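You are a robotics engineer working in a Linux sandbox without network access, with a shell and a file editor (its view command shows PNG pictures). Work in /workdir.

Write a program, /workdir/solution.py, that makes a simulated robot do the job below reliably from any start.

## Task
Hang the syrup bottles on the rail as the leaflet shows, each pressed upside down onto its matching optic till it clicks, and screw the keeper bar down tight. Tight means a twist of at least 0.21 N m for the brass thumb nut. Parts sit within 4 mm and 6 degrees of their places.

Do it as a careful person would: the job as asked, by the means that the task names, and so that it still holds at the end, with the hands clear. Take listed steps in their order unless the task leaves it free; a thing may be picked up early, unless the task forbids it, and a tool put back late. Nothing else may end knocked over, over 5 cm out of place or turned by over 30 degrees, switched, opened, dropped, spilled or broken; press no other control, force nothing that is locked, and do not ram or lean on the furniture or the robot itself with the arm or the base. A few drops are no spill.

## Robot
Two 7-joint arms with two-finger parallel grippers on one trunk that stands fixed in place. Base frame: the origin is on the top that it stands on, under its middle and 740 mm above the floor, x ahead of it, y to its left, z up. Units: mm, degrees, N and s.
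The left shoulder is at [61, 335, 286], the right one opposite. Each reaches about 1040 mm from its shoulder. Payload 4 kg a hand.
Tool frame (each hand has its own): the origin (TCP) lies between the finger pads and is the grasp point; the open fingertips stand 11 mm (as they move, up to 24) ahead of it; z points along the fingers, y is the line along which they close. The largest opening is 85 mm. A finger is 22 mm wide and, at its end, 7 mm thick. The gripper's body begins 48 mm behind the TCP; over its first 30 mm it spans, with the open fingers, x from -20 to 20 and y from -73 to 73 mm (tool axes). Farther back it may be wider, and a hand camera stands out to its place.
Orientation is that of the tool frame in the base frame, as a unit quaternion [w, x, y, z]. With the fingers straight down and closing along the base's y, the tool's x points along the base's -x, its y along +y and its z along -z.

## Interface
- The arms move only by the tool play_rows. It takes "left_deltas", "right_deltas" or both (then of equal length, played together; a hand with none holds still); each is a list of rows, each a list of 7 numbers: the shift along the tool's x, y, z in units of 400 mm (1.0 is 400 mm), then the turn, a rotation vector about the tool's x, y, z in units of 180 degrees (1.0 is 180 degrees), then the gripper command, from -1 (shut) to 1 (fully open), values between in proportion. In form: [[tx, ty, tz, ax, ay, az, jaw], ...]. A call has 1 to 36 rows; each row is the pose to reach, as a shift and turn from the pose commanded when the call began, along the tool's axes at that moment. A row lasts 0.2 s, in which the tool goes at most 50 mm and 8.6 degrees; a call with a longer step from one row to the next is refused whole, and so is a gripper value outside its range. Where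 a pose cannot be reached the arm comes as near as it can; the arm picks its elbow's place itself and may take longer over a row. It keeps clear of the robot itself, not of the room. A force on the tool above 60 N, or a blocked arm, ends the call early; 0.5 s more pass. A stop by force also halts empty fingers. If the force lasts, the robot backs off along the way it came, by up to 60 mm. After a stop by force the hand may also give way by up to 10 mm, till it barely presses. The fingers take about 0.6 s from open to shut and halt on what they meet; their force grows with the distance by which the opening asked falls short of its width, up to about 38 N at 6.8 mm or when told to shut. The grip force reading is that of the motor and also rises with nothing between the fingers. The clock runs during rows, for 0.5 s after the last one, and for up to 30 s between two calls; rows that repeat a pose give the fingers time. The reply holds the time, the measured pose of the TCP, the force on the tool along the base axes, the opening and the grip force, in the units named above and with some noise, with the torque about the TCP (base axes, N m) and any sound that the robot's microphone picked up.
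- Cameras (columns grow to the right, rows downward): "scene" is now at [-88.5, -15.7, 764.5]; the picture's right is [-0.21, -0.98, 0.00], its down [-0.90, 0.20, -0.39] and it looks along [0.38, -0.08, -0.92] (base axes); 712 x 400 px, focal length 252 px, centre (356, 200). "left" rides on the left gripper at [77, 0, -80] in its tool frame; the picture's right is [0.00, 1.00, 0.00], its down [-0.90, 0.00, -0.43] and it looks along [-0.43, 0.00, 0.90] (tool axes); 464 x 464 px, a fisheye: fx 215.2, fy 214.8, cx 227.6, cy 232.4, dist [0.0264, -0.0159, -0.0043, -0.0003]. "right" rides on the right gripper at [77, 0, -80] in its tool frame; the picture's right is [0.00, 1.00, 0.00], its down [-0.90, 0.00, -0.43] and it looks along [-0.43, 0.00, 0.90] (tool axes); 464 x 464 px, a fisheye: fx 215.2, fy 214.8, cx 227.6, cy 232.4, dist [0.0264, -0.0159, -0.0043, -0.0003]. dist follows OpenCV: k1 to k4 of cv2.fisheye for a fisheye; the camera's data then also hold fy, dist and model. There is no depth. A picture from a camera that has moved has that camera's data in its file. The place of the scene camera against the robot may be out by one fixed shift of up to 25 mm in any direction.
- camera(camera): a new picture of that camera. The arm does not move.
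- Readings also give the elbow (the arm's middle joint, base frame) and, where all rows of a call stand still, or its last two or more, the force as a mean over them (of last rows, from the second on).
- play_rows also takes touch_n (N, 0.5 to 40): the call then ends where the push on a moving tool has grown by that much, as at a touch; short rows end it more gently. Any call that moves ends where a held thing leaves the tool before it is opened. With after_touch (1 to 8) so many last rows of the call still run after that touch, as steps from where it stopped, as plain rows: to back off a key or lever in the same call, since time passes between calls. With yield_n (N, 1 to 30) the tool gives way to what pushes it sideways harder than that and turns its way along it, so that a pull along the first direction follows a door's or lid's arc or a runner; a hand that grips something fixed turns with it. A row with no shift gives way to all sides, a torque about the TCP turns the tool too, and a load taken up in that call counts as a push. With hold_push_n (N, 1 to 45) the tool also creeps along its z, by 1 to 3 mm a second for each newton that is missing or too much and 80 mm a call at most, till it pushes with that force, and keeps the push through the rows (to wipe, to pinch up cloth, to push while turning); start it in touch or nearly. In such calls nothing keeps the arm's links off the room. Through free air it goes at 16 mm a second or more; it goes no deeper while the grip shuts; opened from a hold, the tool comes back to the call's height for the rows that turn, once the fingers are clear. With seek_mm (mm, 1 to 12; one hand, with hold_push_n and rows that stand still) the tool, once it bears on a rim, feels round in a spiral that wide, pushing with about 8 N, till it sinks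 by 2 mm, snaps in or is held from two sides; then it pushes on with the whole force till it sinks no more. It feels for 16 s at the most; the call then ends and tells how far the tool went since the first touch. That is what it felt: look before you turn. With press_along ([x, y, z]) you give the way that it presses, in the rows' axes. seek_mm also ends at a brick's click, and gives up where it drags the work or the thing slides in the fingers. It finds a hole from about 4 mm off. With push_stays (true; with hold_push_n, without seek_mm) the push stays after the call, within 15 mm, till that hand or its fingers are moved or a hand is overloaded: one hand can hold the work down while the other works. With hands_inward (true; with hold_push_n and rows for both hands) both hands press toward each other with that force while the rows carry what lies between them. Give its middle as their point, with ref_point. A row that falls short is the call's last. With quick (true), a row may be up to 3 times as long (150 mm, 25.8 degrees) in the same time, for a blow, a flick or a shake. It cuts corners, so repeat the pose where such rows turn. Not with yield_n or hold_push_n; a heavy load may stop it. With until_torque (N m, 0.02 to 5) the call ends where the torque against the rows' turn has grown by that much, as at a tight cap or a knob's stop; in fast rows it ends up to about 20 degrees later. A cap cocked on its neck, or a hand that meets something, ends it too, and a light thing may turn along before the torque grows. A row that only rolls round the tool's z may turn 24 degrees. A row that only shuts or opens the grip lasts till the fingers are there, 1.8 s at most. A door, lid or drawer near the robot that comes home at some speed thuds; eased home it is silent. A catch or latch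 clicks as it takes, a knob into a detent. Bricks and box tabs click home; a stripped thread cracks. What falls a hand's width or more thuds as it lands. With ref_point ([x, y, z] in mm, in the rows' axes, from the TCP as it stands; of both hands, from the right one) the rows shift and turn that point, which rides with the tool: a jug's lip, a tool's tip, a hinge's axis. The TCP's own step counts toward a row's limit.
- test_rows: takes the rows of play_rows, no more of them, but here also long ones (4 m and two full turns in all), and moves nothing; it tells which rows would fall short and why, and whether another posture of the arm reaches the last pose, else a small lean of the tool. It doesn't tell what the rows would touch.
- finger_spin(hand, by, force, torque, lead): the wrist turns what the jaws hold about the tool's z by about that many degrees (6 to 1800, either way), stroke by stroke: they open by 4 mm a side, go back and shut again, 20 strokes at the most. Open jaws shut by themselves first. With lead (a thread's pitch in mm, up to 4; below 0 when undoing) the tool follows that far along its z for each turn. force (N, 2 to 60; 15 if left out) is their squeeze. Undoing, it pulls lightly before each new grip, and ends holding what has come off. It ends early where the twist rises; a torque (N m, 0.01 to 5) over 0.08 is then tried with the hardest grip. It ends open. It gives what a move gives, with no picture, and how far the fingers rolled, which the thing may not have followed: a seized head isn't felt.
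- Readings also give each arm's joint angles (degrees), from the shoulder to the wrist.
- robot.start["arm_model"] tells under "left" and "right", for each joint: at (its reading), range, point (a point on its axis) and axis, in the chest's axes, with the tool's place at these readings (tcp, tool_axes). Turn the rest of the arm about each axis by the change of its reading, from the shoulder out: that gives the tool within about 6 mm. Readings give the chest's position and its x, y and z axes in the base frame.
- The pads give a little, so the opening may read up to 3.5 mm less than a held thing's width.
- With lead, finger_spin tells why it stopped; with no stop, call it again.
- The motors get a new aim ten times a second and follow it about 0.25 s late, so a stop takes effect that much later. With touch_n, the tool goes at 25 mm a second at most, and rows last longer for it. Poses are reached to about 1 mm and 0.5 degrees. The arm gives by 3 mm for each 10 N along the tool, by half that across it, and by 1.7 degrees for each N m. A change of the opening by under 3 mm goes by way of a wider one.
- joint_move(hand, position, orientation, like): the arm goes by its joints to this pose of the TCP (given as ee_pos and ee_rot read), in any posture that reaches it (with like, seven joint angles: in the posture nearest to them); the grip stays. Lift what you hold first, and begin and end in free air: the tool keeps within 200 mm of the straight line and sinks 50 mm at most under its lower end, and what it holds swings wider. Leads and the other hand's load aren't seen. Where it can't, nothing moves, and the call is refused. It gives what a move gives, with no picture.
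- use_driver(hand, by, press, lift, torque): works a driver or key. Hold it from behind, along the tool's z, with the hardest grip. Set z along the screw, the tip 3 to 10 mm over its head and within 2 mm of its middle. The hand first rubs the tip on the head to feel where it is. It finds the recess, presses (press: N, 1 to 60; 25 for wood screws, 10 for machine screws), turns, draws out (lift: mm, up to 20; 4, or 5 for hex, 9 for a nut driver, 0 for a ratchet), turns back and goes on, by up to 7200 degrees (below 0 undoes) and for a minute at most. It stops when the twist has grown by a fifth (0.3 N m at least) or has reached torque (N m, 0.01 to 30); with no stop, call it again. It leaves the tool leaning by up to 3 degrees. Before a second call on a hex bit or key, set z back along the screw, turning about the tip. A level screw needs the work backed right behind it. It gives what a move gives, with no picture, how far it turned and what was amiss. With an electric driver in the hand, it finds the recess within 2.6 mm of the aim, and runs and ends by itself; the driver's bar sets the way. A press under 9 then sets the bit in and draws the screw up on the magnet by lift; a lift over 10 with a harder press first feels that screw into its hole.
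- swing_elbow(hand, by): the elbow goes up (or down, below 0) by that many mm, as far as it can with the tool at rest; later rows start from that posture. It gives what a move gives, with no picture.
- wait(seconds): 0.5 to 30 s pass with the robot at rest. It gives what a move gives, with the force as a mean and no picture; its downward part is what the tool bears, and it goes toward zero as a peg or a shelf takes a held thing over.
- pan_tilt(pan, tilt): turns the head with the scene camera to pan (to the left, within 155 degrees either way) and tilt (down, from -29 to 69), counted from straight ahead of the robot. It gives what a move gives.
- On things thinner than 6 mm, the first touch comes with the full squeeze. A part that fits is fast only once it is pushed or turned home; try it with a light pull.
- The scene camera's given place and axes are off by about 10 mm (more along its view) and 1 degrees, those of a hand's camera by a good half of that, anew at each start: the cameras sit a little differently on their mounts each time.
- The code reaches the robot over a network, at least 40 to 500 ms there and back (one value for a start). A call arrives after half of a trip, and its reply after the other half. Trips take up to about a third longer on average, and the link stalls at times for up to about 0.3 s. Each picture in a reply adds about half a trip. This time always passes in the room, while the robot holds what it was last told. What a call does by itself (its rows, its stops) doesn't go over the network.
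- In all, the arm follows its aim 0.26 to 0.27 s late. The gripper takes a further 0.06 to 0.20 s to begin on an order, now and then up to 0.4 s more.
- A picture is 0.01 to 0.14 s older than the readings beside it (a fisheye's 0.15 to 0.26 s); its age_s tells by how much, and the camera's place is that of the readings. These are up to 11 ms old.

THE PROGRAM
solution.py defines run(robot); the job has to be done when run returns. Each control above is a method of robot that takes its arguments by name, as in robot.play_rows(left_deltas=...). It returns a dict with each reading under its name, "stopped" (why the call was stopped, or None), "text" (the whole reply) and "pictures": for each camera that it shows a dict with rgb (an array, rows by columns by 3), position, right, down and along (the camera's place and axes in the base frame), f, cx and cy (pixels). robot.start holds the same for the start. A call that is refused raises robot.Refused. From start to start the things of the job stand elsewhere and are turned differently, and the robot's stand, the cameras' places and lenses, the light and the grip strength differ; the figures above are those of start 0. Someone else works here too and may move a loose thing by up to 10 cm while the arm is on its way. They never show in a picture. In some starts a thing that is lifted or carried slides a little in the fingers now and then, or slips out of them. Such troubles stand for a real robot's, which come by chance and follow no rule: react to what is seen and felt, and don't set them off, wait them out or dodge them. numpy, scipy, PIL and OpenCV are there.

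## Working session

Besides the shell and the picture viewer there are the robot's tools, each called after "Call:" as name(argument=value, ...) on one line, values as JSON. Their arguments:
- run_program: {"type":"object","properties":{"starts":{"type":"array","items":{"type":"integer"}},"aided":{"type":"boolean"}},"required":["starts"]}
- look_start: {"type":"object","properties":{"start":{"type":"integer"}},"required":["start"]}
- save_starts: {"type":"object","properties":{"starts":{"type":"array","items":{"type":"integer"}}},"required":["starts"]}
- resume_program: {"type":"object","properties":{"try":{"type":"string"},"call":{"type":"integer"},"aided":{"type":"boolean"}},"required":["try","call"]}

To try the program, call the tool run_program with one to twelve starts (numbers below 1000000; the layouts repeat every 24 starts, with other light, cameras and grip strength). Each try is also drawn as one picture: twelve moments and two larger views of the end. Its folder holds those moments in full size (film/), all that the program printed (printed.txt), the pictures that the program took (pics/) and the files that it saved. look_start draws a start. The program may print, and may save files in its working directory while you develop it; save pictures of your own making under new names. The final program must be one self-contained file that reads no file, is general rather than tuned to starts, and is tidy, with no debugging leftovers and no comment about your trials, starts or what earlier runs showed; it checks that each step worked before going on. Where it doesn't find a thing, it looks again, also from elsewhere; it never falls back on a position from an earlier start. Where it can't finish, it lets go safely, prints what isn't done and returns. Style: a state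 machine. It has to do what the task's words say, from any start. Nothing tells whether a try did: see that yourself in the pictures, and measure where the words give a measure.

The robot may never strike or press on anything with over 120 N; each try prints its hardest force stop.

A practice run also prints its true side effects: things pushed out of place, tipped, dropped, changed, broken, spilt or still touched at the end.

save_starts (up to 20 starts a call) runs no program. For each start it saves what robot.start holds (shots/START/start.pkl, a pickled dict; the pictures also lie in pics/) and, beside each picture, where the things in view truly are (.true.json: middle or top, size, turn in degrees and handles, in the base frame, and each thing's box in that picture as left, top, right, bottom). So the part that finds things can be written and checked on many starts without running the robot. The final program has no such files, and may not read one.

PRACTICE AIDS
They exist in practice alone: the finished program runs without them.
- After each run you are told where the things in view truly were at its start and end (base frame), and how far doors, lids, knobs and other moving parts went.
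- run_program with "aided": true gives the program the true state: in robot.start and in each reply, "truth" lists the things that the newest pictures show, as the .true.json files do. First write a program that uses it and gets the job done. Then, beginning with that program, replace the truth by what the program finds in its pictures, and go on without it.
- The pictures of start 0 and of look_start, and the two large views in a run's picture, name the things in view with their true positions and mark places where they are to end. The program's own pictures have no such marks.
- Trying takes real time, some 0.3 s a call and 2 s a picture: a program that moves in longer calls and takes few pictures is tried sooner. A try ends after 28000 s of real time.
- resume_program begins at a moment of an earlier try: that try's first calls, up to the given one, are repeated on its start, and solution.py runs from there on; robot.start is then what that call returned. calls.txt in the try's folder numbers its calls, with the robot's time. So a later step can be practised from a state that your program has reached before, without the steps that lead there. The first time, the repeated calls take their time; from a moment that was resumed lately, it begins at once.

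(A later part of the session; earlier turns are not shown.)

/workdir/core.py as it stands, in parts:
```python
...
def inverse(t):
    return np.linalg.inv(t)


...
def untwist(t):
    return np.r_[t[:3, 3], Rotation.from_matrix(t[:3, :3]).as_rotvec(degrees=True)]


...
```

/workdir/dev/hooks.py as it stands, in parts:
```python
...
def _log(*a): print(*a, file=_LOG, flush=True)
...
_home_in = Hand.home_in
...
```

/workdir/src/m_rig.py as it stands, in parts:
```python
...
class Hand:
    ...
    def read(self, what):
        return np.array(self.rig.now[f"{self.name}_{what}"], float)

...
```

```bash
cd /workdir && ls && cat dev/hooks.py && ls runs | tail -20
```

```text
core.py
dev
dev.sh
lg
lgn
log.txt
mk.sh
pics
res.sh
runs
shots
solution.py
src
src_021
src_022
src_023
src_024
start0
tru.py
v

# ---- development hooks
import sys as _sys, time as _time, pickle as _pickle
np.set_printoptions(suppress=True, precision=1, linewidth=200)
_LOG = open('log.txt', 'w')
def _log(*a): print(*a, file=_LOG, flush=True)
def _near(T, p):
    j = _JOB[0]
    kind = j.missing[0].kind if j.missing and j.scene.stand else j.leg.part.kind if j.leg else '?'
    T = [t for t in T or [] if kind in t['name']]
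    return sorted(T, key=lambda t: norm(np.array(t['centre']) - p))[:1]
_call = Rig.call
def _logged(self, control, **k):
    self.n = getattr(self, 'n', 0) + 1
    try: r = _call(self, control, **k)
    except Refusal as e:
        self.n -= 1; _log('   refused', control, e, np.array(k.get('like', [])), 'from', np.array(self.now[k.get('hand', 'left') + '_joint angles'])); raise
    opts = {a: b for a, b in k.items() if a in ('touch_n', 'hold_push_n', 'seek_mm', 'by', 'torque', 'until_torque')}
    h = k.get('hand') or k.get('camera') or ('left' if 'left_deltas' in k else 'right')
    extra = [l for l in r['text'].split('\n') if not l.startswith(('left_', 'right_', 'time', 'chest', 'head', 'truth', 'picture', 'stopped', 'left joints', 'right joints')) and l.strip()]
    if control == 'camera': self.truth = r.get('truth'); _log(f'   #{self.n} pic {h}', *[(t['centre'], t['yaw'], t.get('tilt', 0), t['foot_top_z']) for t in _near(self.truth, self.now[h + '_ee_pos'])])
    elif control == 'finger_spin': _log(f'   #{self.n} spin', k['by'], np.array(r[h + '_ee_pos']), 'w', r[h + '_gripper_width'], r[h + '_finger_force'], {a: b for a, b in r.items() if not a.startswith(('left_', 'right_', 'text', 'truth', 'pictures', 'chest', 'head'))})
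    elif opts or r['stopped'] or any('sound' in l or 'heard' in l for l in extra):
        _log(f'   #{self.n} {control} {opts} pos', np.array(r[h + '_ee_pos']), 'F', np.array(r[h + '_ft_force']), 'w', r[h + '_gripper_width'], '|', str(r['stopped']).replace('the force on the tool changed by as much as was asked; the commanded pose now lies on the row\'s line, as far along as the tool got', 'TOUCH'), '|', ' / '.join(extra)[:900])
    return r
Rig.call = _logged
def _state(name):
    f = getattr(Job, name)
    def g(self):
        _JOB[0] = self
        _log(f'{name} #{getattr(self.rig, "n", 0)} t={self.rig.now["time"]:.0f} cpu={_time.process_time():.0f} wall={_time.strftime("%M:%S")}', *([self.leg.part, self.leg.hand, self.leg.slot, 'z', (self.leg.goal @ self.leg.grip)[:3, 2] * 10] if name == 'approach' else []))
        if name == 'choose':
            S = self.scene
            _pickle.dump(dict(things=[(t.kind, t.at, t.colour) for t in S.things[4:]], slots=[(s.kind, s.y, s.colour, S.parts.index(s.part) if s.part else None) for s in S.slots],
                 cams={n: (h.camera.mount, h.camera.table_hue, h.camera.offset) for n, h in self.rig.hands.items()}, labelled=[S.parts.index(p) for p in self.labelled if p in S.parts]), open(f'state_{getattr(self.rig, "n", 0)}.pkl', 'wb'))
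            if STOP and S.next_slots and S.next_slots[0].kind == STOP: return None
        try: return f(self)
        except (Setback, GiveUp): raise
        except Exception:
            import traceback; _log('PRINT TRACEBACK', traceback.format_exc()); raise
    setattr(Job, name, g)
_JOB = [None]
for _n in [n for n, v in vars(Job).items() if n in 'survey search choose read_label approach reach level grasp carry set_down align insert press screw back_out release settle inspect finish recover retry'.split()]: _state(_n)
_pic = Hand.picture
def _picture(self):
    v = _pic(self); j = _JOB[0]
    _pickle.dump(dict(things=[(t.kind, t.at, t.colour, t.hand) for t in j.scene.things[4:]], mount=self.camera.mount, offset=self.camera.offset, hue=self.camera.table_hue, gape=self.gape, hand=self.name,
                      part=j.scene.things[4:].index(j.leg.part) if j.leg and j.leg.part in j.scene.things else None, truth=self.rig.truth), open(f'pic_{self.rig.n}.pkl', 'wb'))
    return v
Hand.picture = _picture
def _wrap(name):
    f = globals()[name]
    def g(part, *a, **k):
        r = f(part, *a, **k)
        if r[0] is not None and name.startswith('follow'): _log(f'   {name} {part} {r[1]:.2f} change', untwist(inverse(part.pivot) @ r[0].at @ inverse(part.at) @ part.pivot))
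        else: _log(f'   {name} {part} {r[1]:.2f}', r[0].middle if r[0] else None, *(['z', r[0].at[:3, 2] * 10] if r[0] else []))
        return r
    globals()[name] = g
for _n in ('follow_part', 'follow_held', 'find', 'find_held'): _wrap(_n)
_sight = Job.sight
def _sight2(self):
    r = _sight(self)
    _log('   sight: move', r[:3, 3] - self.hand.tool[:3, 3], 'seat off', (r @ self.leg.part.at - self.leg.goal)[:3, 3], 'in hand', untwist(self.leg.part.at @ self.leg.grip), 'home', r[:3, 3] - self.hand.bias)
    return r
Job.sight = _sight2
_sm = seated_merit
def seated_merit(*a):
    r = _sm(*a); _log(f'   seated {r:.2f}'); return r
_ttl = turn_to_label
def turn_to_label(*a):
    r = _ttl(*a); _log(f'   label {a[0]} {yaw_of(r[0]) - 90:.1f} {r[1]:.2f}'); return r
_press = Hand.press
def _press2(self, *a, **k):
    r = _press(self, *a, **k); j = _JOB[0]
    _log('   proud %.1f' % j.proud(), 'off', (self.tool - j.home)[:2, 3], 'tool', untwist(inverse(j.home) @ self.tool)[:3]); return r
Hand.press = _press2
_print = print
def print(*a, **k):
    _print(*a, **k)
    if 'file' not in k: _log('PRINT', *a)
STOP = None
def resume(path, n0):
    def run(robot):
        d = _pickle.loads(path); job = Job(robot); S = job.scene
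        T = [Thing(k, SHAPES[k], at, c) for k, at, c in d['things']]
        S.set_stand(T[0], {'green': 88.0, 'yellow': 0.0, 'red': -88.0})
        S.fixtures += [t for t in T if t.kind in ('leaflet', 'rest')]; S.parts = [t for t in T if t.kind not in ('stand', 'leaflet', 'rest')]
        for s, (_, _, _, i) in zip(S.slots, d['slots']): s.part = None if i is None else S.parts[i]
        for n, (m, hue, *off) in d['cams'].items():
            h = job.rig.hands[n]; h.camera.mount, h.camera.table_hue = m, hue; h.camera.offset = off[0] if off else np.zeros(3); h.opening = min(85.0, round(h.width))
        job.labelled = [S.parts[i] for i in d['labelled']]; job.missing = []; job.pilot.unseen = []
        job.rig.n = n0; job.survey = job.choose; job.run()
    return run
_home_in = Hand.home_in
def _home_in2(self, goal, *a):
    n = self.rig.n; _home_in(self, goal, *a); _log('   home_in', self.rig.n - n, (self.tool - goal)[:3, 3], untwist(inverse(goal) @ self.tool)[3:])
Hand.home_in = _home_in2
ONLY = None
_set_stand = Scene.set_stand
def _set_stand2(self, stand, order):
    _set_stand(self, stand, order); self.order = order
    if ONLY: self.slots = [s for s in self.slots if s.kind in ONLY]
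Scene.set_stand = _set_stand2
DROPS = []
_travel = Pilot.travel
def _travel2(self, hand, postures):
    j = _JOB[0]
    if hand.loaded and j.leg and j.leg.slot and j.leg.part.kind in DROPS:
        path = self.space(hand).route(hand.joints, postures[0], self.rng)
        if path:
            DROPS.remove(j.leg.part.kind)
            share = np.random.default_rng(int(j.rig.now['time'] * 10)).uniform(0.05, 0.95) * (len(path) - 1); i = int(share)
            for w in path[1:i + 1] + [path[i] + (path[i + 1] - path[i]) * (share - i)]: hand.swing(w)
            _log('   TEST DROP at', apply(hand.tool, j.leg.part.middle))
            hand.open_to(hand.width + 12); hand.open_to(0)
            raise Setback('test drop')
    return _travel(self, hand, postures)
Pilot.travel = _travel2
CONFIG = []
_init = Job.__init__
def _init2(self, robot):
    p = np.r_[robot.start['left_ee_pos'], robot.start['right_ee_pos']]
    for q, c in CONFIG:
        if norm(p - q) < 3: globals().update(c); _log('config', c)
    _init(self, robot)
Job.__init__ = _init2
SHIFT = None
_seat = Scene.seat
def _seat2(self, slot, hung=False):
    r = _seat(self, slot, hung)
    return shifted(r, SHIFT[1]) if SHIFT and slot.y == SHIFT[0] and slot.kind in ON_RAIL else r
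Scene.seat = _seat2
_choose = Job.choose
def _choose2(self):
    global SHIFT
    if SHIFT and any(s.part and (s.kind, s.y) == (SHIFT[2], SHIFT[0]) for s in self.scene.slots):
        SHIFT = None; _log('   TEST SHIFT')
        for s in self.scene.slots:
            if s.part: s.part.at = self.scene.seat(s, True)
        self.doubted = self.scene.topmost; self.views = []
        return self.search
    return _choose(self)
Job.choose = _choose2
_wrap('find_on_rail')
023_start81
023_start94
024_start78
024_start79
024_start80
024_start82
024_start83
024_start84
024_start85
024_start86
025_start84
026_start84
027_start84
028_start5
028_start6
028_start7
028_start75
028_start76
028_start80
028_start84
```

```bash
cd /workdir && cat src/p_job.py
```

```text
SURVEY = [("right", (310, -290, 335), 180), ("right", (290, -620, 335), 180), ("right", (210, -570, 340), 90),
          ("left", (310, -70, 335), 180), ("left", (290, 210, 335), 180), ("left", (200, 90, 340), -90)]
SWEEP = [(x, y, 30) for x in (140, -80) for y in (0, 280, -280, 520, -520)]
KIT = ([(kind, colour) for kind in ("bottle", "optic") for colour in COLOURS]
       + [("bar", None)] + [("bracket", None)] * 3 + [("nut", None)] * 2 + [("sleeve", None)] * 2)
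PRESS = {"bracket": 15, "optic": 12, "bottle": 15, "sleeve": 10, "bar": 8, "nut": 8}
WIGGLE = np.sin(np.linspace(0, 2 * np.pi, 18))[:, None]
TOO_DEEP, TIGHT = 9.0, 0.3
MOST_SETBACKS = 30


class GiveUp(Exception):
    """The job cannot be finished."""


class Job:
    """The state machine: each state is a method that returns the next one."""

    def __init__(self, robot):
        self.rig, self.scene = Rig(robot), Scene()
        self.planner = Planner(self.scene, {name: hand.arm for name, hand in self.rig.hands.items()})
        self.pilot = Pilot(self.rig, self.scene, self.planner)
        self.missing = [Thing(kind, SHAPES[kind], None, colour) for kind, colour in KIT]
        self.views, self.labelled, self.empty_places, self.doubted = [], [], [], []
        self.leg = self.hand = self.home = None
        self.misses, self.setbacks, self.ending = 0, 0, False

    def run(self):
        state = self.survey
        while state:
            try:
                state = state()
            except Exception as trouble:
                print(f"Trouble: {trouble}.")
                self.setbacks += 1
                self.ending |= isinstance(trouble, GiveUp) or self.setbacks > MOST_SETBACKS
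                state = self.recover if self.setbacks <= MOST_SETBACKS + 8 else self.report

    # Finding things

    def survey(self):
        """Look over the whole table, and find the stand, the leaflet and the parts."""
        scene = self.scene
        self.views = [hand.view(self.rig.robot.start["pictures"][name]) for name, hand in self.rig.hands.items()]
        for view in self.views:
            rough_calibration(view)
        for aside in ((0, 0, 0), (50, -60, 20), (-30, 70, 20)):
            for name, position, heading in SURVEY:
                self.views.append(self.pilot.look_from(self.pilot.engage(name), grip(np.add(position, aside), heading, 0, 0)))
            stand, merit_found = find_stand(self.views, scene.things)
            if merit_found > PRESENT:
                break
        else:
            raise GiveUp("the stand was not found")
        calibrate(self.views, [stand], scene.things)
        scene.set_stand(stand, read_labels(stand, self.views))
        leaflet, merit_found = find_leaflet(self.views, scene.things)
        if merit_found > PRESENT:
            scene.fixtures.append(leaflet)
        for part in list(self.missing):
            found, merit_found = find(part, self.views, scene.things, scene.free_ground)
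            if merit_found > LIKELY:
                self.enlist(part, found)
        calibrate(self.views, [stand] + [part for part in scene.parts if part.kind != "bar"], scene.things)
        self.pilot.unseen = []
        return self.search

    def enlist(self, part, found):
        """Count a missing part as found."""
        scene = self.scene
        self.missing.remove(part)
        scene.parts.append(found)
        if part.kind == "bar" and all(thing.kind != "rest" for thing in scene.fixtures):
            rest, merit_found = find_rest(found, self.views, scene.things)
            scene.fixtures += [rest] * (merit_found > FAINT)

    def lose(self, part, views):
        """Count a part as missing; only these pictures are still true."""
        for slot in self.scene.slots:
            slot.part = None if slot.part is part else slot.part
        self.scene.parts.remove(part)
        self.missing.append(part)
        self.views = views

    def search(self):
        """Look for a missing part: close up wherever there is a hint of it, and else all over the table."""
        if self.ending or not self.missing + self.doubted:
            return self.choose
        if self.doubted:
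            return self.inspect
        scene, part, seats = self.scene, self.missing[0], []
        sweep, best = list(apply(scene.stand.at, SWEEP)), (None, PRESENT)
        allowed = scene.free_ground & (sum(norm((GROUND - place)[..., :2]) < 25 for place in self.empty_places) < 2)
        if part.at is not None:
            last, seats = np.r_[part.middle[:2], 30], [scene.seat(slot, hung=True) for slot in scene.slots_for(part)]
            over_seats = [apply(place, part.shape.middle) for place in seats if norm((place[:3, 3] - last)[:2]) < 60]
            sweep = [*over_seats, last, *sorted(sweep, key=lambda point: norm(point - last))]
        sweep = itertools.cycle(sweep)
        for _ in range(20):
            found, merit_found = find(part, self.views, scene.things, allowed, True, seats) if self.views else (None, 0)
            close = merit_found > FAINT and sum(sharpness(found.middle, view, scene.things) > 0.62 for view in self.views)
            best = max(best, (found, merit_found * (close > 1)), key=BY_MERIT)
            if best[1] > LIKELY:
                break
            if close > 2:
                allowed = allowed & (norm((GROUND - found.middle)[..., :2]) > 25)
                seats = [place for place in seats if norm((place - found.at)[:3, 3]) > 55]
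            point, distance = (found.middle, 210) if merit_found > FAINT and close <= 2 else (next(sweep), 280)
            with contextlib.suppress(Refusal):
                self.views.append(self.pilot.look_at(point, distance, (-20, 0, 20), novelty(point, self.views)))
        if best[0] is None:
            raise GiveUp(f"the {part} was not found")
        self.enlist(part, best[0])
        return self.search

    def track(self, part, view):
        """Correct a loose part's pose by a new picture. Returns whether it is still where it was."""
        others = without(self.scene.things, part)
        found, merit_found = follow_part(part, view, others)
        if merit_found < SURE:
            around = self.scene.free_ground & (norm((GROUND - part.middle)[..., :2]) < 140)
            other, merit_other = find(part, [view], others, around)
            if merit_other > max(LIKELY, merit_found + 0.05) and norm(other.middle - found.middle) > 4:
                merit_found = 0.0
        if merit_found > PRESENT:
            part.at, part.views = found.at, found.views
            return True
        print(f"The {part} is not where it was.")
        self.lose(part, [view])
        return False

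    def read_label(self):
        """Look at a bottle from the side until it is clear which way its label faces."""
        bottle = self.leg.part
        point, views, facings = apply(bottle.at, (0, 0, 60)), [], []
        while len(views) < 5 and (len(facings) < 2 or angle_between(*facings[-2:]) > 5):
            edges, new = turn(EZ, [-LABEL_ARC, LABEL_ARC]) @ bottle.at[:3, 0], novelty(point, views)
            views.append(self.pilot.look_at(point, 230, (-25, -10), lambda ways: 60 * (ways @ edges.T).max(1) + new(ways)))
            if not self.track(bottle, views[-1]):
                return self.search
            others = without(self.scene.things, bottle)
            turned, clarity = turn_to_label(bottle, views[-1:], others)
            if clarity > 0.4:
                seen = bottle.moved(turned)
                fit({seen: ON_TABLE}, views[-1:], others)
                facings.append(seen.at[:3, 0])
            bottle.at = turned if clarity > 0.4 else turn_to_label(bottle, views, others)[0]
        if facings:
            x, y, _ = np.sum(facings[-2:], axis=0)
            bottle.at = upright(*bottle.at[:3, 3], np.degrees(np.arctan2(y, x)))
        self.labelled.append(bottle)
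        return self.choose

    # Taking a part up

    def choose(self):
        """Decide on the next carry."""
        slots = self.scene.next_slots
        if self.ending or not slots:
            return self.finish
        parts = [part for part in self.scene.loose if part.kind == slots[0].kind]
        leg = self.planner.next_leg(slots, parts) or next(filter(None, map(self.planner.make_room, parts)), None)
        self.leg = leg
        if leg is None:
            self.empty_places.append(parts[-1].middle)
            self.lose(parts[-1], [])
            raise Setback(f"no hand can bring the {parts[-1]} to its place")
        if leg.part.kind == "bottle" and leg.slot and not is_fallen(leg.part) and leg.part not in self.labelled:
            return self.read_label
        return self.approach

    def approach(self):
        """Bring the open hand before the part, and see that the part is still there."""
        leg, part = self.leg, self.leg.part
        hand = self.hand = self.pilot.engage(leg.hand)
        hand.open_to(leg.grasp.opening)
        planned = part.at @ leg.grip
        self.pilot.go_to_take(leg)
        if not self.track(part, hand.picture()):
            return self.search
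        change = untwist(inverse(planned) @ part.at @ leg.grip)
        return self.choose if norm(change[:3]) > 8 or norm(change[3:]) > 8 else self.reach

    def reach(self):
        """Bring the fingers round the part."""
        part, hand = self.leg.part, self.hand
        tool = part.at @ self.leg.grip
        self.views, part.views = [], []
        hand.move(tool @ pose(-0.7 * BACK * EZ))
        hand.step(inverse(hand.tool) @ tool, touch_n=5)
        if norm(hand.tool[:3, 3] - tool[:3, 3]) > 4:
            raise Setback(f"the fingers met something on their way to the {part}")
        return self.level if is_tipped(part) else self.grasp

    def level(self):
        """Push a bar that leans on its rest away from it, so that it comes to lie flat."""
        hand, bar = self.hand, self.leg.part
        downhill, flat = unit(bar.at[:3, 2] * [1, 1, 0]), levelled(bar)
        hand.shift(26 * downhill, pace=3, touch_n=12)
        hand.shift(-10 * downhill, pace=4)
        bar.at = shifted(flat, 13 * downhill - flat[2, 3] * EZ)
        return self.release

    def grasp(self):
        """Take the part, and lift it unless it already stands on its seat."""
        leg, hand, part = self.leg, self.hand, self.leg.part
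        hand.open_to(0)
        if not hand.grips(leg.grasp.width):
            self.empty_places += [part.middle] * (not hand.loaded)
            self.lose(part, [])
            raise Setback(f"the fingers did not close on the {part}")
        on_seat, self.home = self.scene.slot_under(part), shifted(hand.tool, (leg.goal - part.at)[2, 3] * EZ)
        offset = untwist(inverse(hand.tool) @ part.at @ leg.grip)
        part.at, part.hand, part.slack = twist(offset * [1, 0, 1, 0, 1, 0]) @ inverse(leg.grip), hand.name, 0.0
        self.labelled, self.misses, self.rig.sounds = without(self.labelled, part), 0, ""
        if on_seat:
            return self.press
        hand.move(shifted(hand.tool, LIFT * EZ))
        return self.carry

    def carry(self):
        """Bring the part over its goal."""
        self.pilot.go_to_put(self.leg)
        return self.align if self.leg.slot else self.set_down

    # Putting it down

    def look_at_load(self):
        """Take a picture, and correct by it how the part sits in the fingers."""
        leg, hand, part = self.leg, self.hand, self.leg.part
        view, others = hand.picture(), without(self.scene.things, part)
        if not hand.loaded:
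            raise Setback(f"the fingers no longer hold the {part}")
        found, merit_found = follow_held(part, view, others)
        sure = hand.grips(leg.grasp.width)
        if not sure or merit_found < PRESENT and not part.slack:
            other, merit_other = find_held(part, view, others, hand.gape)
            if merit_other > max(PRESENT, merit_found + 0.1):
                found, sure = other, False
        part.at = found.at
        slide = untwist(part.at @ leg.grip)
        if not sure or (norm(slide[:3]) > 7 or norm(slide[3:]) > 5) and not part.slack:
            leg.adopt(hand.gape, sure)
            raise Setback(f"the {part} has slid in the fingers")
        return view

    def set_down(self):
        """Lower the part until it touches the table."""
        leg, hand, part = self.leg, self.hand, self.leg.part
        self.look_at_load()
        tool = leg.goal @ (leg.grip if part.slack else inverse(part.at))
        hand.move(shifted(tool, (leg.rise - 10) * EZ), pace=15, touch_n=10)
        touched = hand.shift(-(leg.rise + 5 + part.slack) * EZ, pace=4, touch_n=3)
        off = (hand.tool - tool)[:3, 3]
        if not hand.loaded or not part.slack and (not touched or off[2] > 9):
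            leg.adopt(hand.gape, sure=False)
            raise Setback(f"the {part} did not come to stand on the table")
        part.at, part.hand = shifted(leg.goal, off * [1, 1, 0]), None
        return self.release

    def sight(self):
        """Where the tool must be for the held part to sit in its slot, from a picture of both."""
        leg, view, goal = self.leg, self.look_at_load(), self.leg.goal
        held = leg.part.moved(leg.part.at)
        if held.kind in MATES:
            support = leg.slot.below.part
            seen, mate = support.moved(support.at), apply(goal, MATES[held.kind])
            fit({held: AS_SEEN, seen: IN_PLACE}, [view], without(self.scene.things, leg.part, support))
            goal = shifted(goal, apply(seen.at @ inverse(support.at), mate) - mate)
        return goal @ inverse(held.at)

    def align(self):
        """Bring the part just over its seat."""
        self.hand.move(shifted(self.sight(), (OVERLAP[self.leg.part.kind] + 9) * self.leg.up), pace=10, touch_n=10)
        return self.insert

    def proud(self):
        """How far the tool stands above the place where its part is home; for a nut, where its thread begins."""
        return (self.hand.tool - self.home)[:3, 3] @ self.leg.up - THREAD_LENGTH * (self.leg.part.kind == "nut")

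    def insert(self):
        """Lower the part onto its seat, feeling for the way in if it stands up on a rim."""
        hand, kind, up = self.hand, self.leg.part.kind, self.leg.up
        self.home, self.rig.sounds = self.sight(), ""
        free = hand.home_in(shifted(self.home, (OVERLAP[kind] + 2) * up), 4, 0.15 if kind == "bar" else 0.4)
        if kind in MATES and not free:
            self.leg.adopt(hand.gape, sure=False)
            return self.back_out
        hand.shift(-(OVERLAP[kind] + TOO_DEEP + 5) * up, pace=3, touch_n=4)
        if hand.loaded and self.proud() > max(OVERLAP[kind] - 10, 3):
            hand.press(PRESS[kind], -up, seek_mm=4)
        return self.press

    def press(self):
        """Press the part home: straight at first, then with a wiggle, or harder for a bottle's click."""
        leg, hand, kind = self.leg, self.hand, self.leg.part.kind
        wiggle = np.vstack([2.5 * WIGGLE * leg.goal[:3, 0], 1.5 * WIGGLE * leg.goal[:3, 1]])
        firm = 35 if kind == "bottle" else PRESS[kind]
        for force, path, deepest in ((PRESS[kind], AT_REST, TOO_DEEP), (firm, AT_REST, 4), (firm, wiggle, 4)):
            if not hand.loaded or self.proud() < -deepest:
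                leg.adopt(hand.gape, sure=False)
                break
            hand.press(force, -leg.up, path)
            clicked = "snap" in self.rig.sounds or "click" in self.rig.sounds
            allowed = 3 if kind != "bottle" or clicked else 1.5 if force == firm else -99
            if hand.grips(leg.grasp.width) and -TOO_DEEP < self.proud() < allowed:
                return self.screw if kind == "nut" else self.seated
        return self.back_out

    def screw(self):
        """Run the nut down its stud until it is tight on the bar; if it does not get there, run it off again."""
        hand, way = self.hand, self.proud() + THREAD_LENGTH
        gone, stopped = hand.spin(1, TIGHT, 2 * THREAD_LENGTH)
        if "torque asked" in stopped and gone > way - 2.5:
            return self.seated
        hand.spin(-1, 2 * TIGHT, min(gone + THREAD_LENGTH - way, THREAD_LENGTH) + THREAD_PITCH)
        return self.back_out

    def back_out(self):
        """Draw the part off a seat on which it has not gone home."""
        leg, hand = self.leg, self.hand
        hand.shift((leg.rise - (hand.tool - self.home)[:3, 3] @ leg.up) * leg.up, pace=5, touch_n=20)
        raise Setback(f"the {leg.part} did not go home")

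    def seated(self):
        """Count the part as home."""
        leg = self.leg
        leg.part.at, leg.part.hand, leg.slot.part = self.scene.seat(leg.slot, hung=True), None, leg.part
        self.doubted = [*without(self.doubted, leg.slot.below), leg.slot]
        return self.release

    def release(self):
        """Open the fingers and draw back."""
        leg, hand = self.leg, self.hand
        hand.open_to(leg.grasp.opening)
        hand.move(hand.tool @ pose(-BACK * EZ), pace=15)
        self.views = [hand.picture()]
        return self.inspect if leg.slot else self.settle

    def settle(self):
        """See that the part lies as it was put; after a rough carry, find anew how it lies."""
        if self.leg.rough:
            self.lose(self.leg.part, self.views)
        else:
            self.track(self.leg.part, self.views[0])
        return self.search

    def inspect(self):
        """See that a part sits in its slot, from more than one place if the first one leaves a doubt."""
        slot = self.doubted.pop()
        if slot.part is None:
            return self.search
        part, others = slot.part, without(self.scene.things, slot.part)
        views = [view for view in self.views[-1:] if sharpness(part.middle, view, others) > 0.5]
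        while not views or seated_merit(part, views[-1], others) < PRESENT:
            if len(views) == 3:
                print(f"The {part} has not stayed in its place.")
                self.lose(part, self.views)
                self.doubted += filter(None, [slot.below])
                break
            views.append(self.pilot.look_at(part.middle, 200, (-25, -10, 5), novelty(part.middle, views)))
            self.views.append(views[-1])
        return self.search

    # Setbacks, and the end

    def recover(self):
        """Go on from a setback: with the load if there is one, or else get the empty hand clear and look about."""
        leg, hand = self.leg, self.hand
        if leg and leg.part.hand:
            self.doubted = self.scene.topmost
            if hand.loaded:
                return self.retry
        self.leg = None
        if leg and leg.part.hand:
            print(f"The {leg.part} has left the fingers.")
            leg.part.at, leg.part.hand = hand.tool @ leg.part.at, None
            self.lose(leg.part, [])
        elif leg:
            self.planner.failures.append((leg.hand, leg.part.at @ leg.grip))
        if leg and hand and hand.name == leg.hand:
            hand.open_to(max(hand.opening, leg.grasp.opening))
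            self.pilot.withdraw(hand)
        return self.search if self.scene.stand or self.ending else self.survey

    def retry(self):
        """Carry the load to its slot once more, or put it aside if that has little promise."""
        leg, hand = self.leg, self.hand
        self.look_at_load()
        self.misses += 1
        if self.misses > 2 or self.ending or not (leg.slot and leg.grasp.seats):
            self.planner.failures.append((hand.name, leg.goal @ leg.grip))
            self.leg = self.planner.put_aside(leg, hand.tool[:3, 3]) or leg
        return self.carry

    def finish(self):
        """Take both hands clear of the work."""
        self.leg, self.ending = None, True
        for hand in self.rig.hands.values():
            self.pilot.park(hand)
        return self.report

    def report(self):
        undone = [str(slot) for slot in self.scene.slots if slot.part is None] if self.scene.slots else ["everything"]
        print("Not done: " + ", ".join(undone) + "." if undone else "Done: the bottles hang, and both nuts are tight.")
```

```bash
cd /workdir && python - <<'E'
s=open('dev/hooks.py').read()
s=s.replace("n = self.rig.n; _home_in(self, goal, *a); _log('   home_in', self.rig.n - n, (self.tool - goal)[:3, 3], untwist(inverse(goal) @ self.tool)[3:])",
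"n = self.rig.n; r = _home_in(self, goal, *a); _log('   home_in', r, self.rig.n - n, (self.tool - goal)[:3, 3], untwist(inverse(goal) @ self.tool)[3:]); return r")
open('dev/hooks.py','w').write(s)
E
cat src/m_rig.py src/n_pilot.py
```

```text
AT_REST = np.zeros((10, 3))


class Setback(Exception):
    """A step did not work out; the job takes stock and tries again."""


class Refusal(Setback):
    """There is no way to make a move; nothing was touched."""


class Hand:
    """One arm with its gripper and camera: what it reads, and the calls that move it."""

    def __init__(self, name, rig):
        self.name, self.rig, self.arm = name, rig, Arm(name, rig.robot.start)
        self.camera, self.opening = Camera(name), FULL_OPENING
        self.bias = np.zeros(3)

    def read(self, what):
        return np.array(self.rig.now[f"{self.name}_{what}"], float)

    @property
    def joints(self):
        return self.read("joint angles")

    @property
    def width(self):
        return float(self.read("gripper_width"))

    @property
    def gape(self):
        """The distance between the pads' faces, which give a little under a grip."""
        return self.width + (1.5 if self.opening == 0 else 0.0)

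    @property
    def tool(self):
        return pose(self.read("ee_pos") + self.bias, Rotation.from_quat(np.roll(self.read("ee_rot"), -1)).as_matrix())

    @property
    def loaded(self):
        return self.opening == 0 and self.width > 3

    def grips(self, width):
        return self.opening == 0 and abs(self.width - width) <= 3.5

    def view(self, picture):
        return View(picture, self.camera, gripper(self.name, self.gape))

    def picture(self):
        self.rig.call("wait", seconds=0.5)
        view = self.view(self.rig.call("camera", camera=self.name)["pictures"][self.name])
        self.bias = view.tool[:3, 3] - self.read("ee_pos")
        return view

    def play(self, ways, **options):
        """Play rows of shifts (mm) and turns (degrees) along the tool's axes. Returns why it stopped, if it did."""
        rows = [[*(way / np.repeat([400, 180], 3)).tolist(), self.opening / 42.5 - 1] for way in ways]
        return self.rig.call("play_rows", **{f"{self.name}_deltas": rows}, **options)["stopped"]

    def step(self, change, pace=25.0, rest=0, **options):
        """Move straight by change (a pose in the tool's frame), pace mm a row."""
        way = untwist(change)
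        count = int(np.clip(max(norm(way[:3]) / pace, norm(way[3:]) / min(7.0, pace / 2)) + 1, 1, 36 - rest))
        return self.play(np.r_[np.arange(1, count + 1) / count, np.ones(rest)][:, None] * way, **options)

    def shift(self, by, **options):
        return self.step(pose(np.asarray(by, float) @ self.tool[:3, :3]), **options)

    def move(self, goal, **options):
        """Move through free air to a pose."""
        stopped = self.step(inverse(self.tool) @ goal, **options)
        if stopped:
            raise Setback(f"the {self.name} hand was stopped: {stopped}")

    def home_in(self, goal, drop, askew):
        """Sink by stages to a pose from drop mm over it, taking out what the arm misses. Returns whether the way was free."""
        borne = self.read("ft_force")[2]
        for left in (drop, 0.66 * drop, 0.33 * drop, 0, 0, 0, 0):
            miss = untwist(inverse(self.tool) @ shifted(goal, left * EZ))
            if left == 0 and norm((self.tool - goal)[:2, 3]) < 0.3 and norm(miss[:3]) < 1 and norm(miss[3:]) < askew:
                break
            self.move(shifted(goal, left * EZ), pace=10, rest=1, touch_n=10)
            if self.read("ft_force")[2] > borne + 5:
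                return False
        return True

    def open_to(self, opening):
        if opening != self.opening:
            self.opening = opening
            self.step(np.eye(4), rest=1)

    def press(self, force, down, path=AT_REST, **options):
        """Push along down with this force, while the tool goes through the shifts of path (base axes)."""
        axes = self.tool[:3, :3]
        return self.play(np.hstack([path @ axes, 0 * path]), hold_push_n=force, press_along=(down @ axes).tolist(), **options)

    def spin(self, way, torque, most):
        """Turn a nut on (way 1) or off (-1), by most mm of its thread. Returns how far it went, and why it stopped."""
        gone, stopped = 0.0, None
        while not stopped and gone < most:
            by = float(np.clip(360 * (most - gone) / THREAD_PITCH, 90, 1800))
            reply = self.rig.call("finger_spin", hand=self.name, by=way * by, lead=way * THREAD_PITCH, torque=torque)
            gone, stopped = gone + max(abs(reply.get("fingers rolled", 0)), 30) / 360 * THREAD_PITCH, reply["stopped"]
        self.opening = 0 if self.read("finger_force") > 5 else self.width
        return gone, stopped or ""

    def swing(self, goal, depth=0):
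        """Go straight through joint space, in stretches short enough to leave the arm no choice."""
        start, width = self.joints, self.width
        count = int((np.abs(goal - start) / [45, 35, 45, 45, 60, 45, 100]).max()) + 1
        for i in range(1, count + 1):
            q = start + (goal - start) * i / count
            tool = self.arm.forward(q)[0][0]
            try:
                reply = self.rig.call("joint_move", hand=self.name, position=tool[:3, 3].tolist(), like=q.tolist(),
                                      orientation=np.roll(Rotation.from_matrix(tool[:3, :3]).as_quat(), 1).tolist())
            except Refusal:
                if depth == 2:
                    raise
                self.swing((self.joints + q) / 2, depth + 1)
                self.swing(q, depth + 1)
                continue
            if reply["stopped"]:
                raise Setback(f"the {self.name} arm was stopped: {reply['stopped']}")
            if self.opening == 0 and not self.grips(width):
                raise Setback(f"the {self.name} hand's load has shifted")


class Rig:
    """The robot, with its newest readings."""

    def __init__(self, robot):
        self.robot, self.now, self.sounds = robot, robot.start, ""
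        self.hands = {name: Hand(name, self) for name in HANDS}

    def call(self, control, **arguments):
        try:
            reply = getattr(self.robot, control)(**arguments)
        except self.robot.Refused as refusal:
            raise Refusal(f"{control} was refused: {refusal}") from refusal
        self.sounds += "".join(line for line in reply["text"].splitlines() if line.startswith("heard"))
        if "left_ee_pos" in reply:
            self.now = reply
        return reply

    def other(self, hand):
        return self.hands[HANDS[hand.name == HANDS[0]]]
HEADROOM = 180.0


def novelty(point, views):
    """A rating of the directions from a point, by how far they lie from those of these views."""
    seen = unit(np.array([view.eye[:3, 3] for view in views] + [point - EZ]) - point)
    return lambda ways: angle_between(ways[:, None], seen).min(1).clip(0, 45)


def effort(start, goal):
    """How much it takes to go from one posture to another."""
    return np.abs(goal - start) @ [1, 1, 1, 1, 0.6, 0.6, 0.3] / 60


class Pilot:
    """Takes the arms through free space, one at a time, with the other one parked."""

    def __init__(self, rig, scene, planner):
        self.rig, self.scene, self.planner = rig, scene, planner
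        self.rng = np.random.default_rng(0)
        self.unseen = [Thing("unseen", make_solid(((-400, 520), (-900, 450), (0, 255))), np.eye(4))]

    def space(self, hand):
        other = self.rig.other(hand)
        load = next((part for part in self.scene.parts if part.hand == hand.name), None)
        return Space(hand.arm, self.scene.around() + self.unseen,
                     other.arm.balls(other.joints, other.width), self.scene.wall, [max(hand.width, hand.opening)], load)

    def travel(self, hand, postures):
        """Go to the first of these postures to which there is a way; with a load, over the table if that can be done."""
        for stand, posture in itertools.product([self.scene.stand] * hand.loaded + [None], postures[:4]):
            path = self.space(hand).route(hand.joints, posture, self.rng, stand)
            if path:
                with contextlib.suppress(Refusal):
                    for waypoint in path[1:]:
                        hand.swing(waypoint)
                    return
        raise Refusal(f"the {hand.name} arm has no way to its goal")

    def park(self, hand):
        posture = np.r_[PARKED[hand.name][:6], np.clip(hand.joints[6], -120, 120)]
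        if np.abs(hand.joints - posture)[:6].max() > 10:
            self.travel(hand, [posture])

    def engage(self, name):
        hand = self.rig.hands[name]
        self.park(self.rig.other(hand))
        return hand

    def withdraw(self, hand):
        """Draw an empty hand back, or else up, if that leads into the clear."""
        space, share = self.space(hand), np.linspace(0.3, 1, 4)[:, None]
        ways = (-BACK * hand.tool[:3, 2], BACK * EZ)
        gaps = [space.hand_gap(shifted(np.tile(hand.tool, (4, 1, 1)), share * way), cap=10.0).min() for way in ways]
        if max(gaps) >= min(0, space.hand_gap(hand.tool[None])[0]):
            hand.shift(ways[int(gaps[1] > gaps[0] + 2)], pace=10, touch_n=8)

    def lift_clear(self, hand):
        """Lift a load straight up until there is room under it, as far as the arm is free to."""
        space, heights = self.space(hand), np.arange(0, 121, 10)
        tools = shifted(np.tile(hand.tool, (len(heights), 1, 1)), heights[:, None] * EZ)
        q, reached = hand.arm.follow(tools, np.tile(hand.joints, (len(heights), 1)))
        gaps = space.gap(q, cap=10.0)
        free = np.logical_and.accumulate(reached & (hand.arm.room(q) > 6) & (gaps > gaps[0] - 1))
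        height = heights[np.where(free, space.slide_gap(tools), -np.inf).argmax()]
        if height:
            hand.shift(height * EZ, pace=15, touch_n=8)

    def enter(self, leg, tools, rise, placing, onward=None):
        """Go to the entry of the best stroke to one of these tool poses, and return that pose's index.

        Given the merits and postures of the strokes that may come next, a short way there counts too.
        """
        hand = self.rig.hands[leg.hand]
        index, merit, postures = self.planner.strokes(leg.hand, leg.part, leg.grasp, tools, rise, placing)
        if not len(index):
            raise Setback(f"the {hand.name} hand has no room for the {leg.part}")
        cost = (3 if placing else 1) * effort(hand.joints, postures) - merit
        if onward and len(onward[0]):
            cost += (3 * effort(postures[:, None], onward[1]) - onward[0]).min(1)
        best = np.argsort(cost)
        best = best[index[best] == index[best[0]]]
        self.travel(hand, postures[best])
        return index[best[0]]

    def go_to_take(self, leg):
        _, *onward = self.planner.strokes(leg.hand, leg.part, leg.grasp, self.planner.aims(leg) @ leg.grip, leg.rise, True)
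        self.enter(leg, (leg.part.at @ leg.grip)[None], LIFT, False, onward)

    def go_to_put(self, leg):
        goals = self.planner.aims(leg)
        self.lift_clear(self.rig.hands[leg.hand])
        leg.goal = goals[self.enter(leg, goals @ leg.grip, leg.rise, True)]

    def look_from(self, hand, tool):
        """A picture from this tool pose."""
        postures, _ = hand.arm.postures(tool[None])
        postures = postures[(hand.arm.room(postures) > 8) & (self.space(hand).gap(postures) > 15)]
        self.travel(hand, postures[np.argsort(effort(hand.joints, postures))])
        return hand.picture()

    def look_at(self, point, distance, leans, worth):
        """A picture of a point from above the loose things; worth rates the directions from the point to the eye."""
        turns = np.array([grip((0, 0, 0), heading, lean, 0) for heading in range(0, 360, 20) for lean in leans])
        outward = -(turns @ MOUNT)[:, :3, 2]
        tools = shifted(turns, point + distance * outward - (turns @ MOUNT)[:, :3, 3])
        tools[:, 2, 3] = np.maximum(tools[:, 2, 3], HEADROOM + 15)
        eyes = (tools @ MOUNT)[:, :3, 3]
        around = point + lattice((20, 20), (20, 20))
        others = [t for t in self.scene.around() if clearance([t], point) > 5]
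        clear = np.array([1 - np.any([t.shape.hides(apply(inverse(t.at), around), apply(inverse(t.at), eye))
                                      for t in others], axis=0).mean() for eye in eyes])
        value = worth(unit(eyes - point)) + 40 * clear
        options = []
        for hand in self.rig.hands.values():
            space = self.planner.space(hand.name, [FULL_OPENING])
            index, merit, postures = rate_strokes(space, [tools])
            rating = value[index] + np.minimum(merit, 24) - effort(hand.joints, postures) - 30 * (space.gap(postures) < 20)
            options += [(rating[i], hand.name, postures[i]) for i in np.argsort(-rating)[:15:5]]
        for _, name, posture in sorted(options, key=operator.itemgetter(0), reverse=True):
            with contextlib.suppress(Refusal):
                hand = self.engage(name)
                hand.open_to(FULL_OPENING)
                self.travel(hand, [posture])
                return hand.picture()
        raise Refusal("no hand can look there")
```

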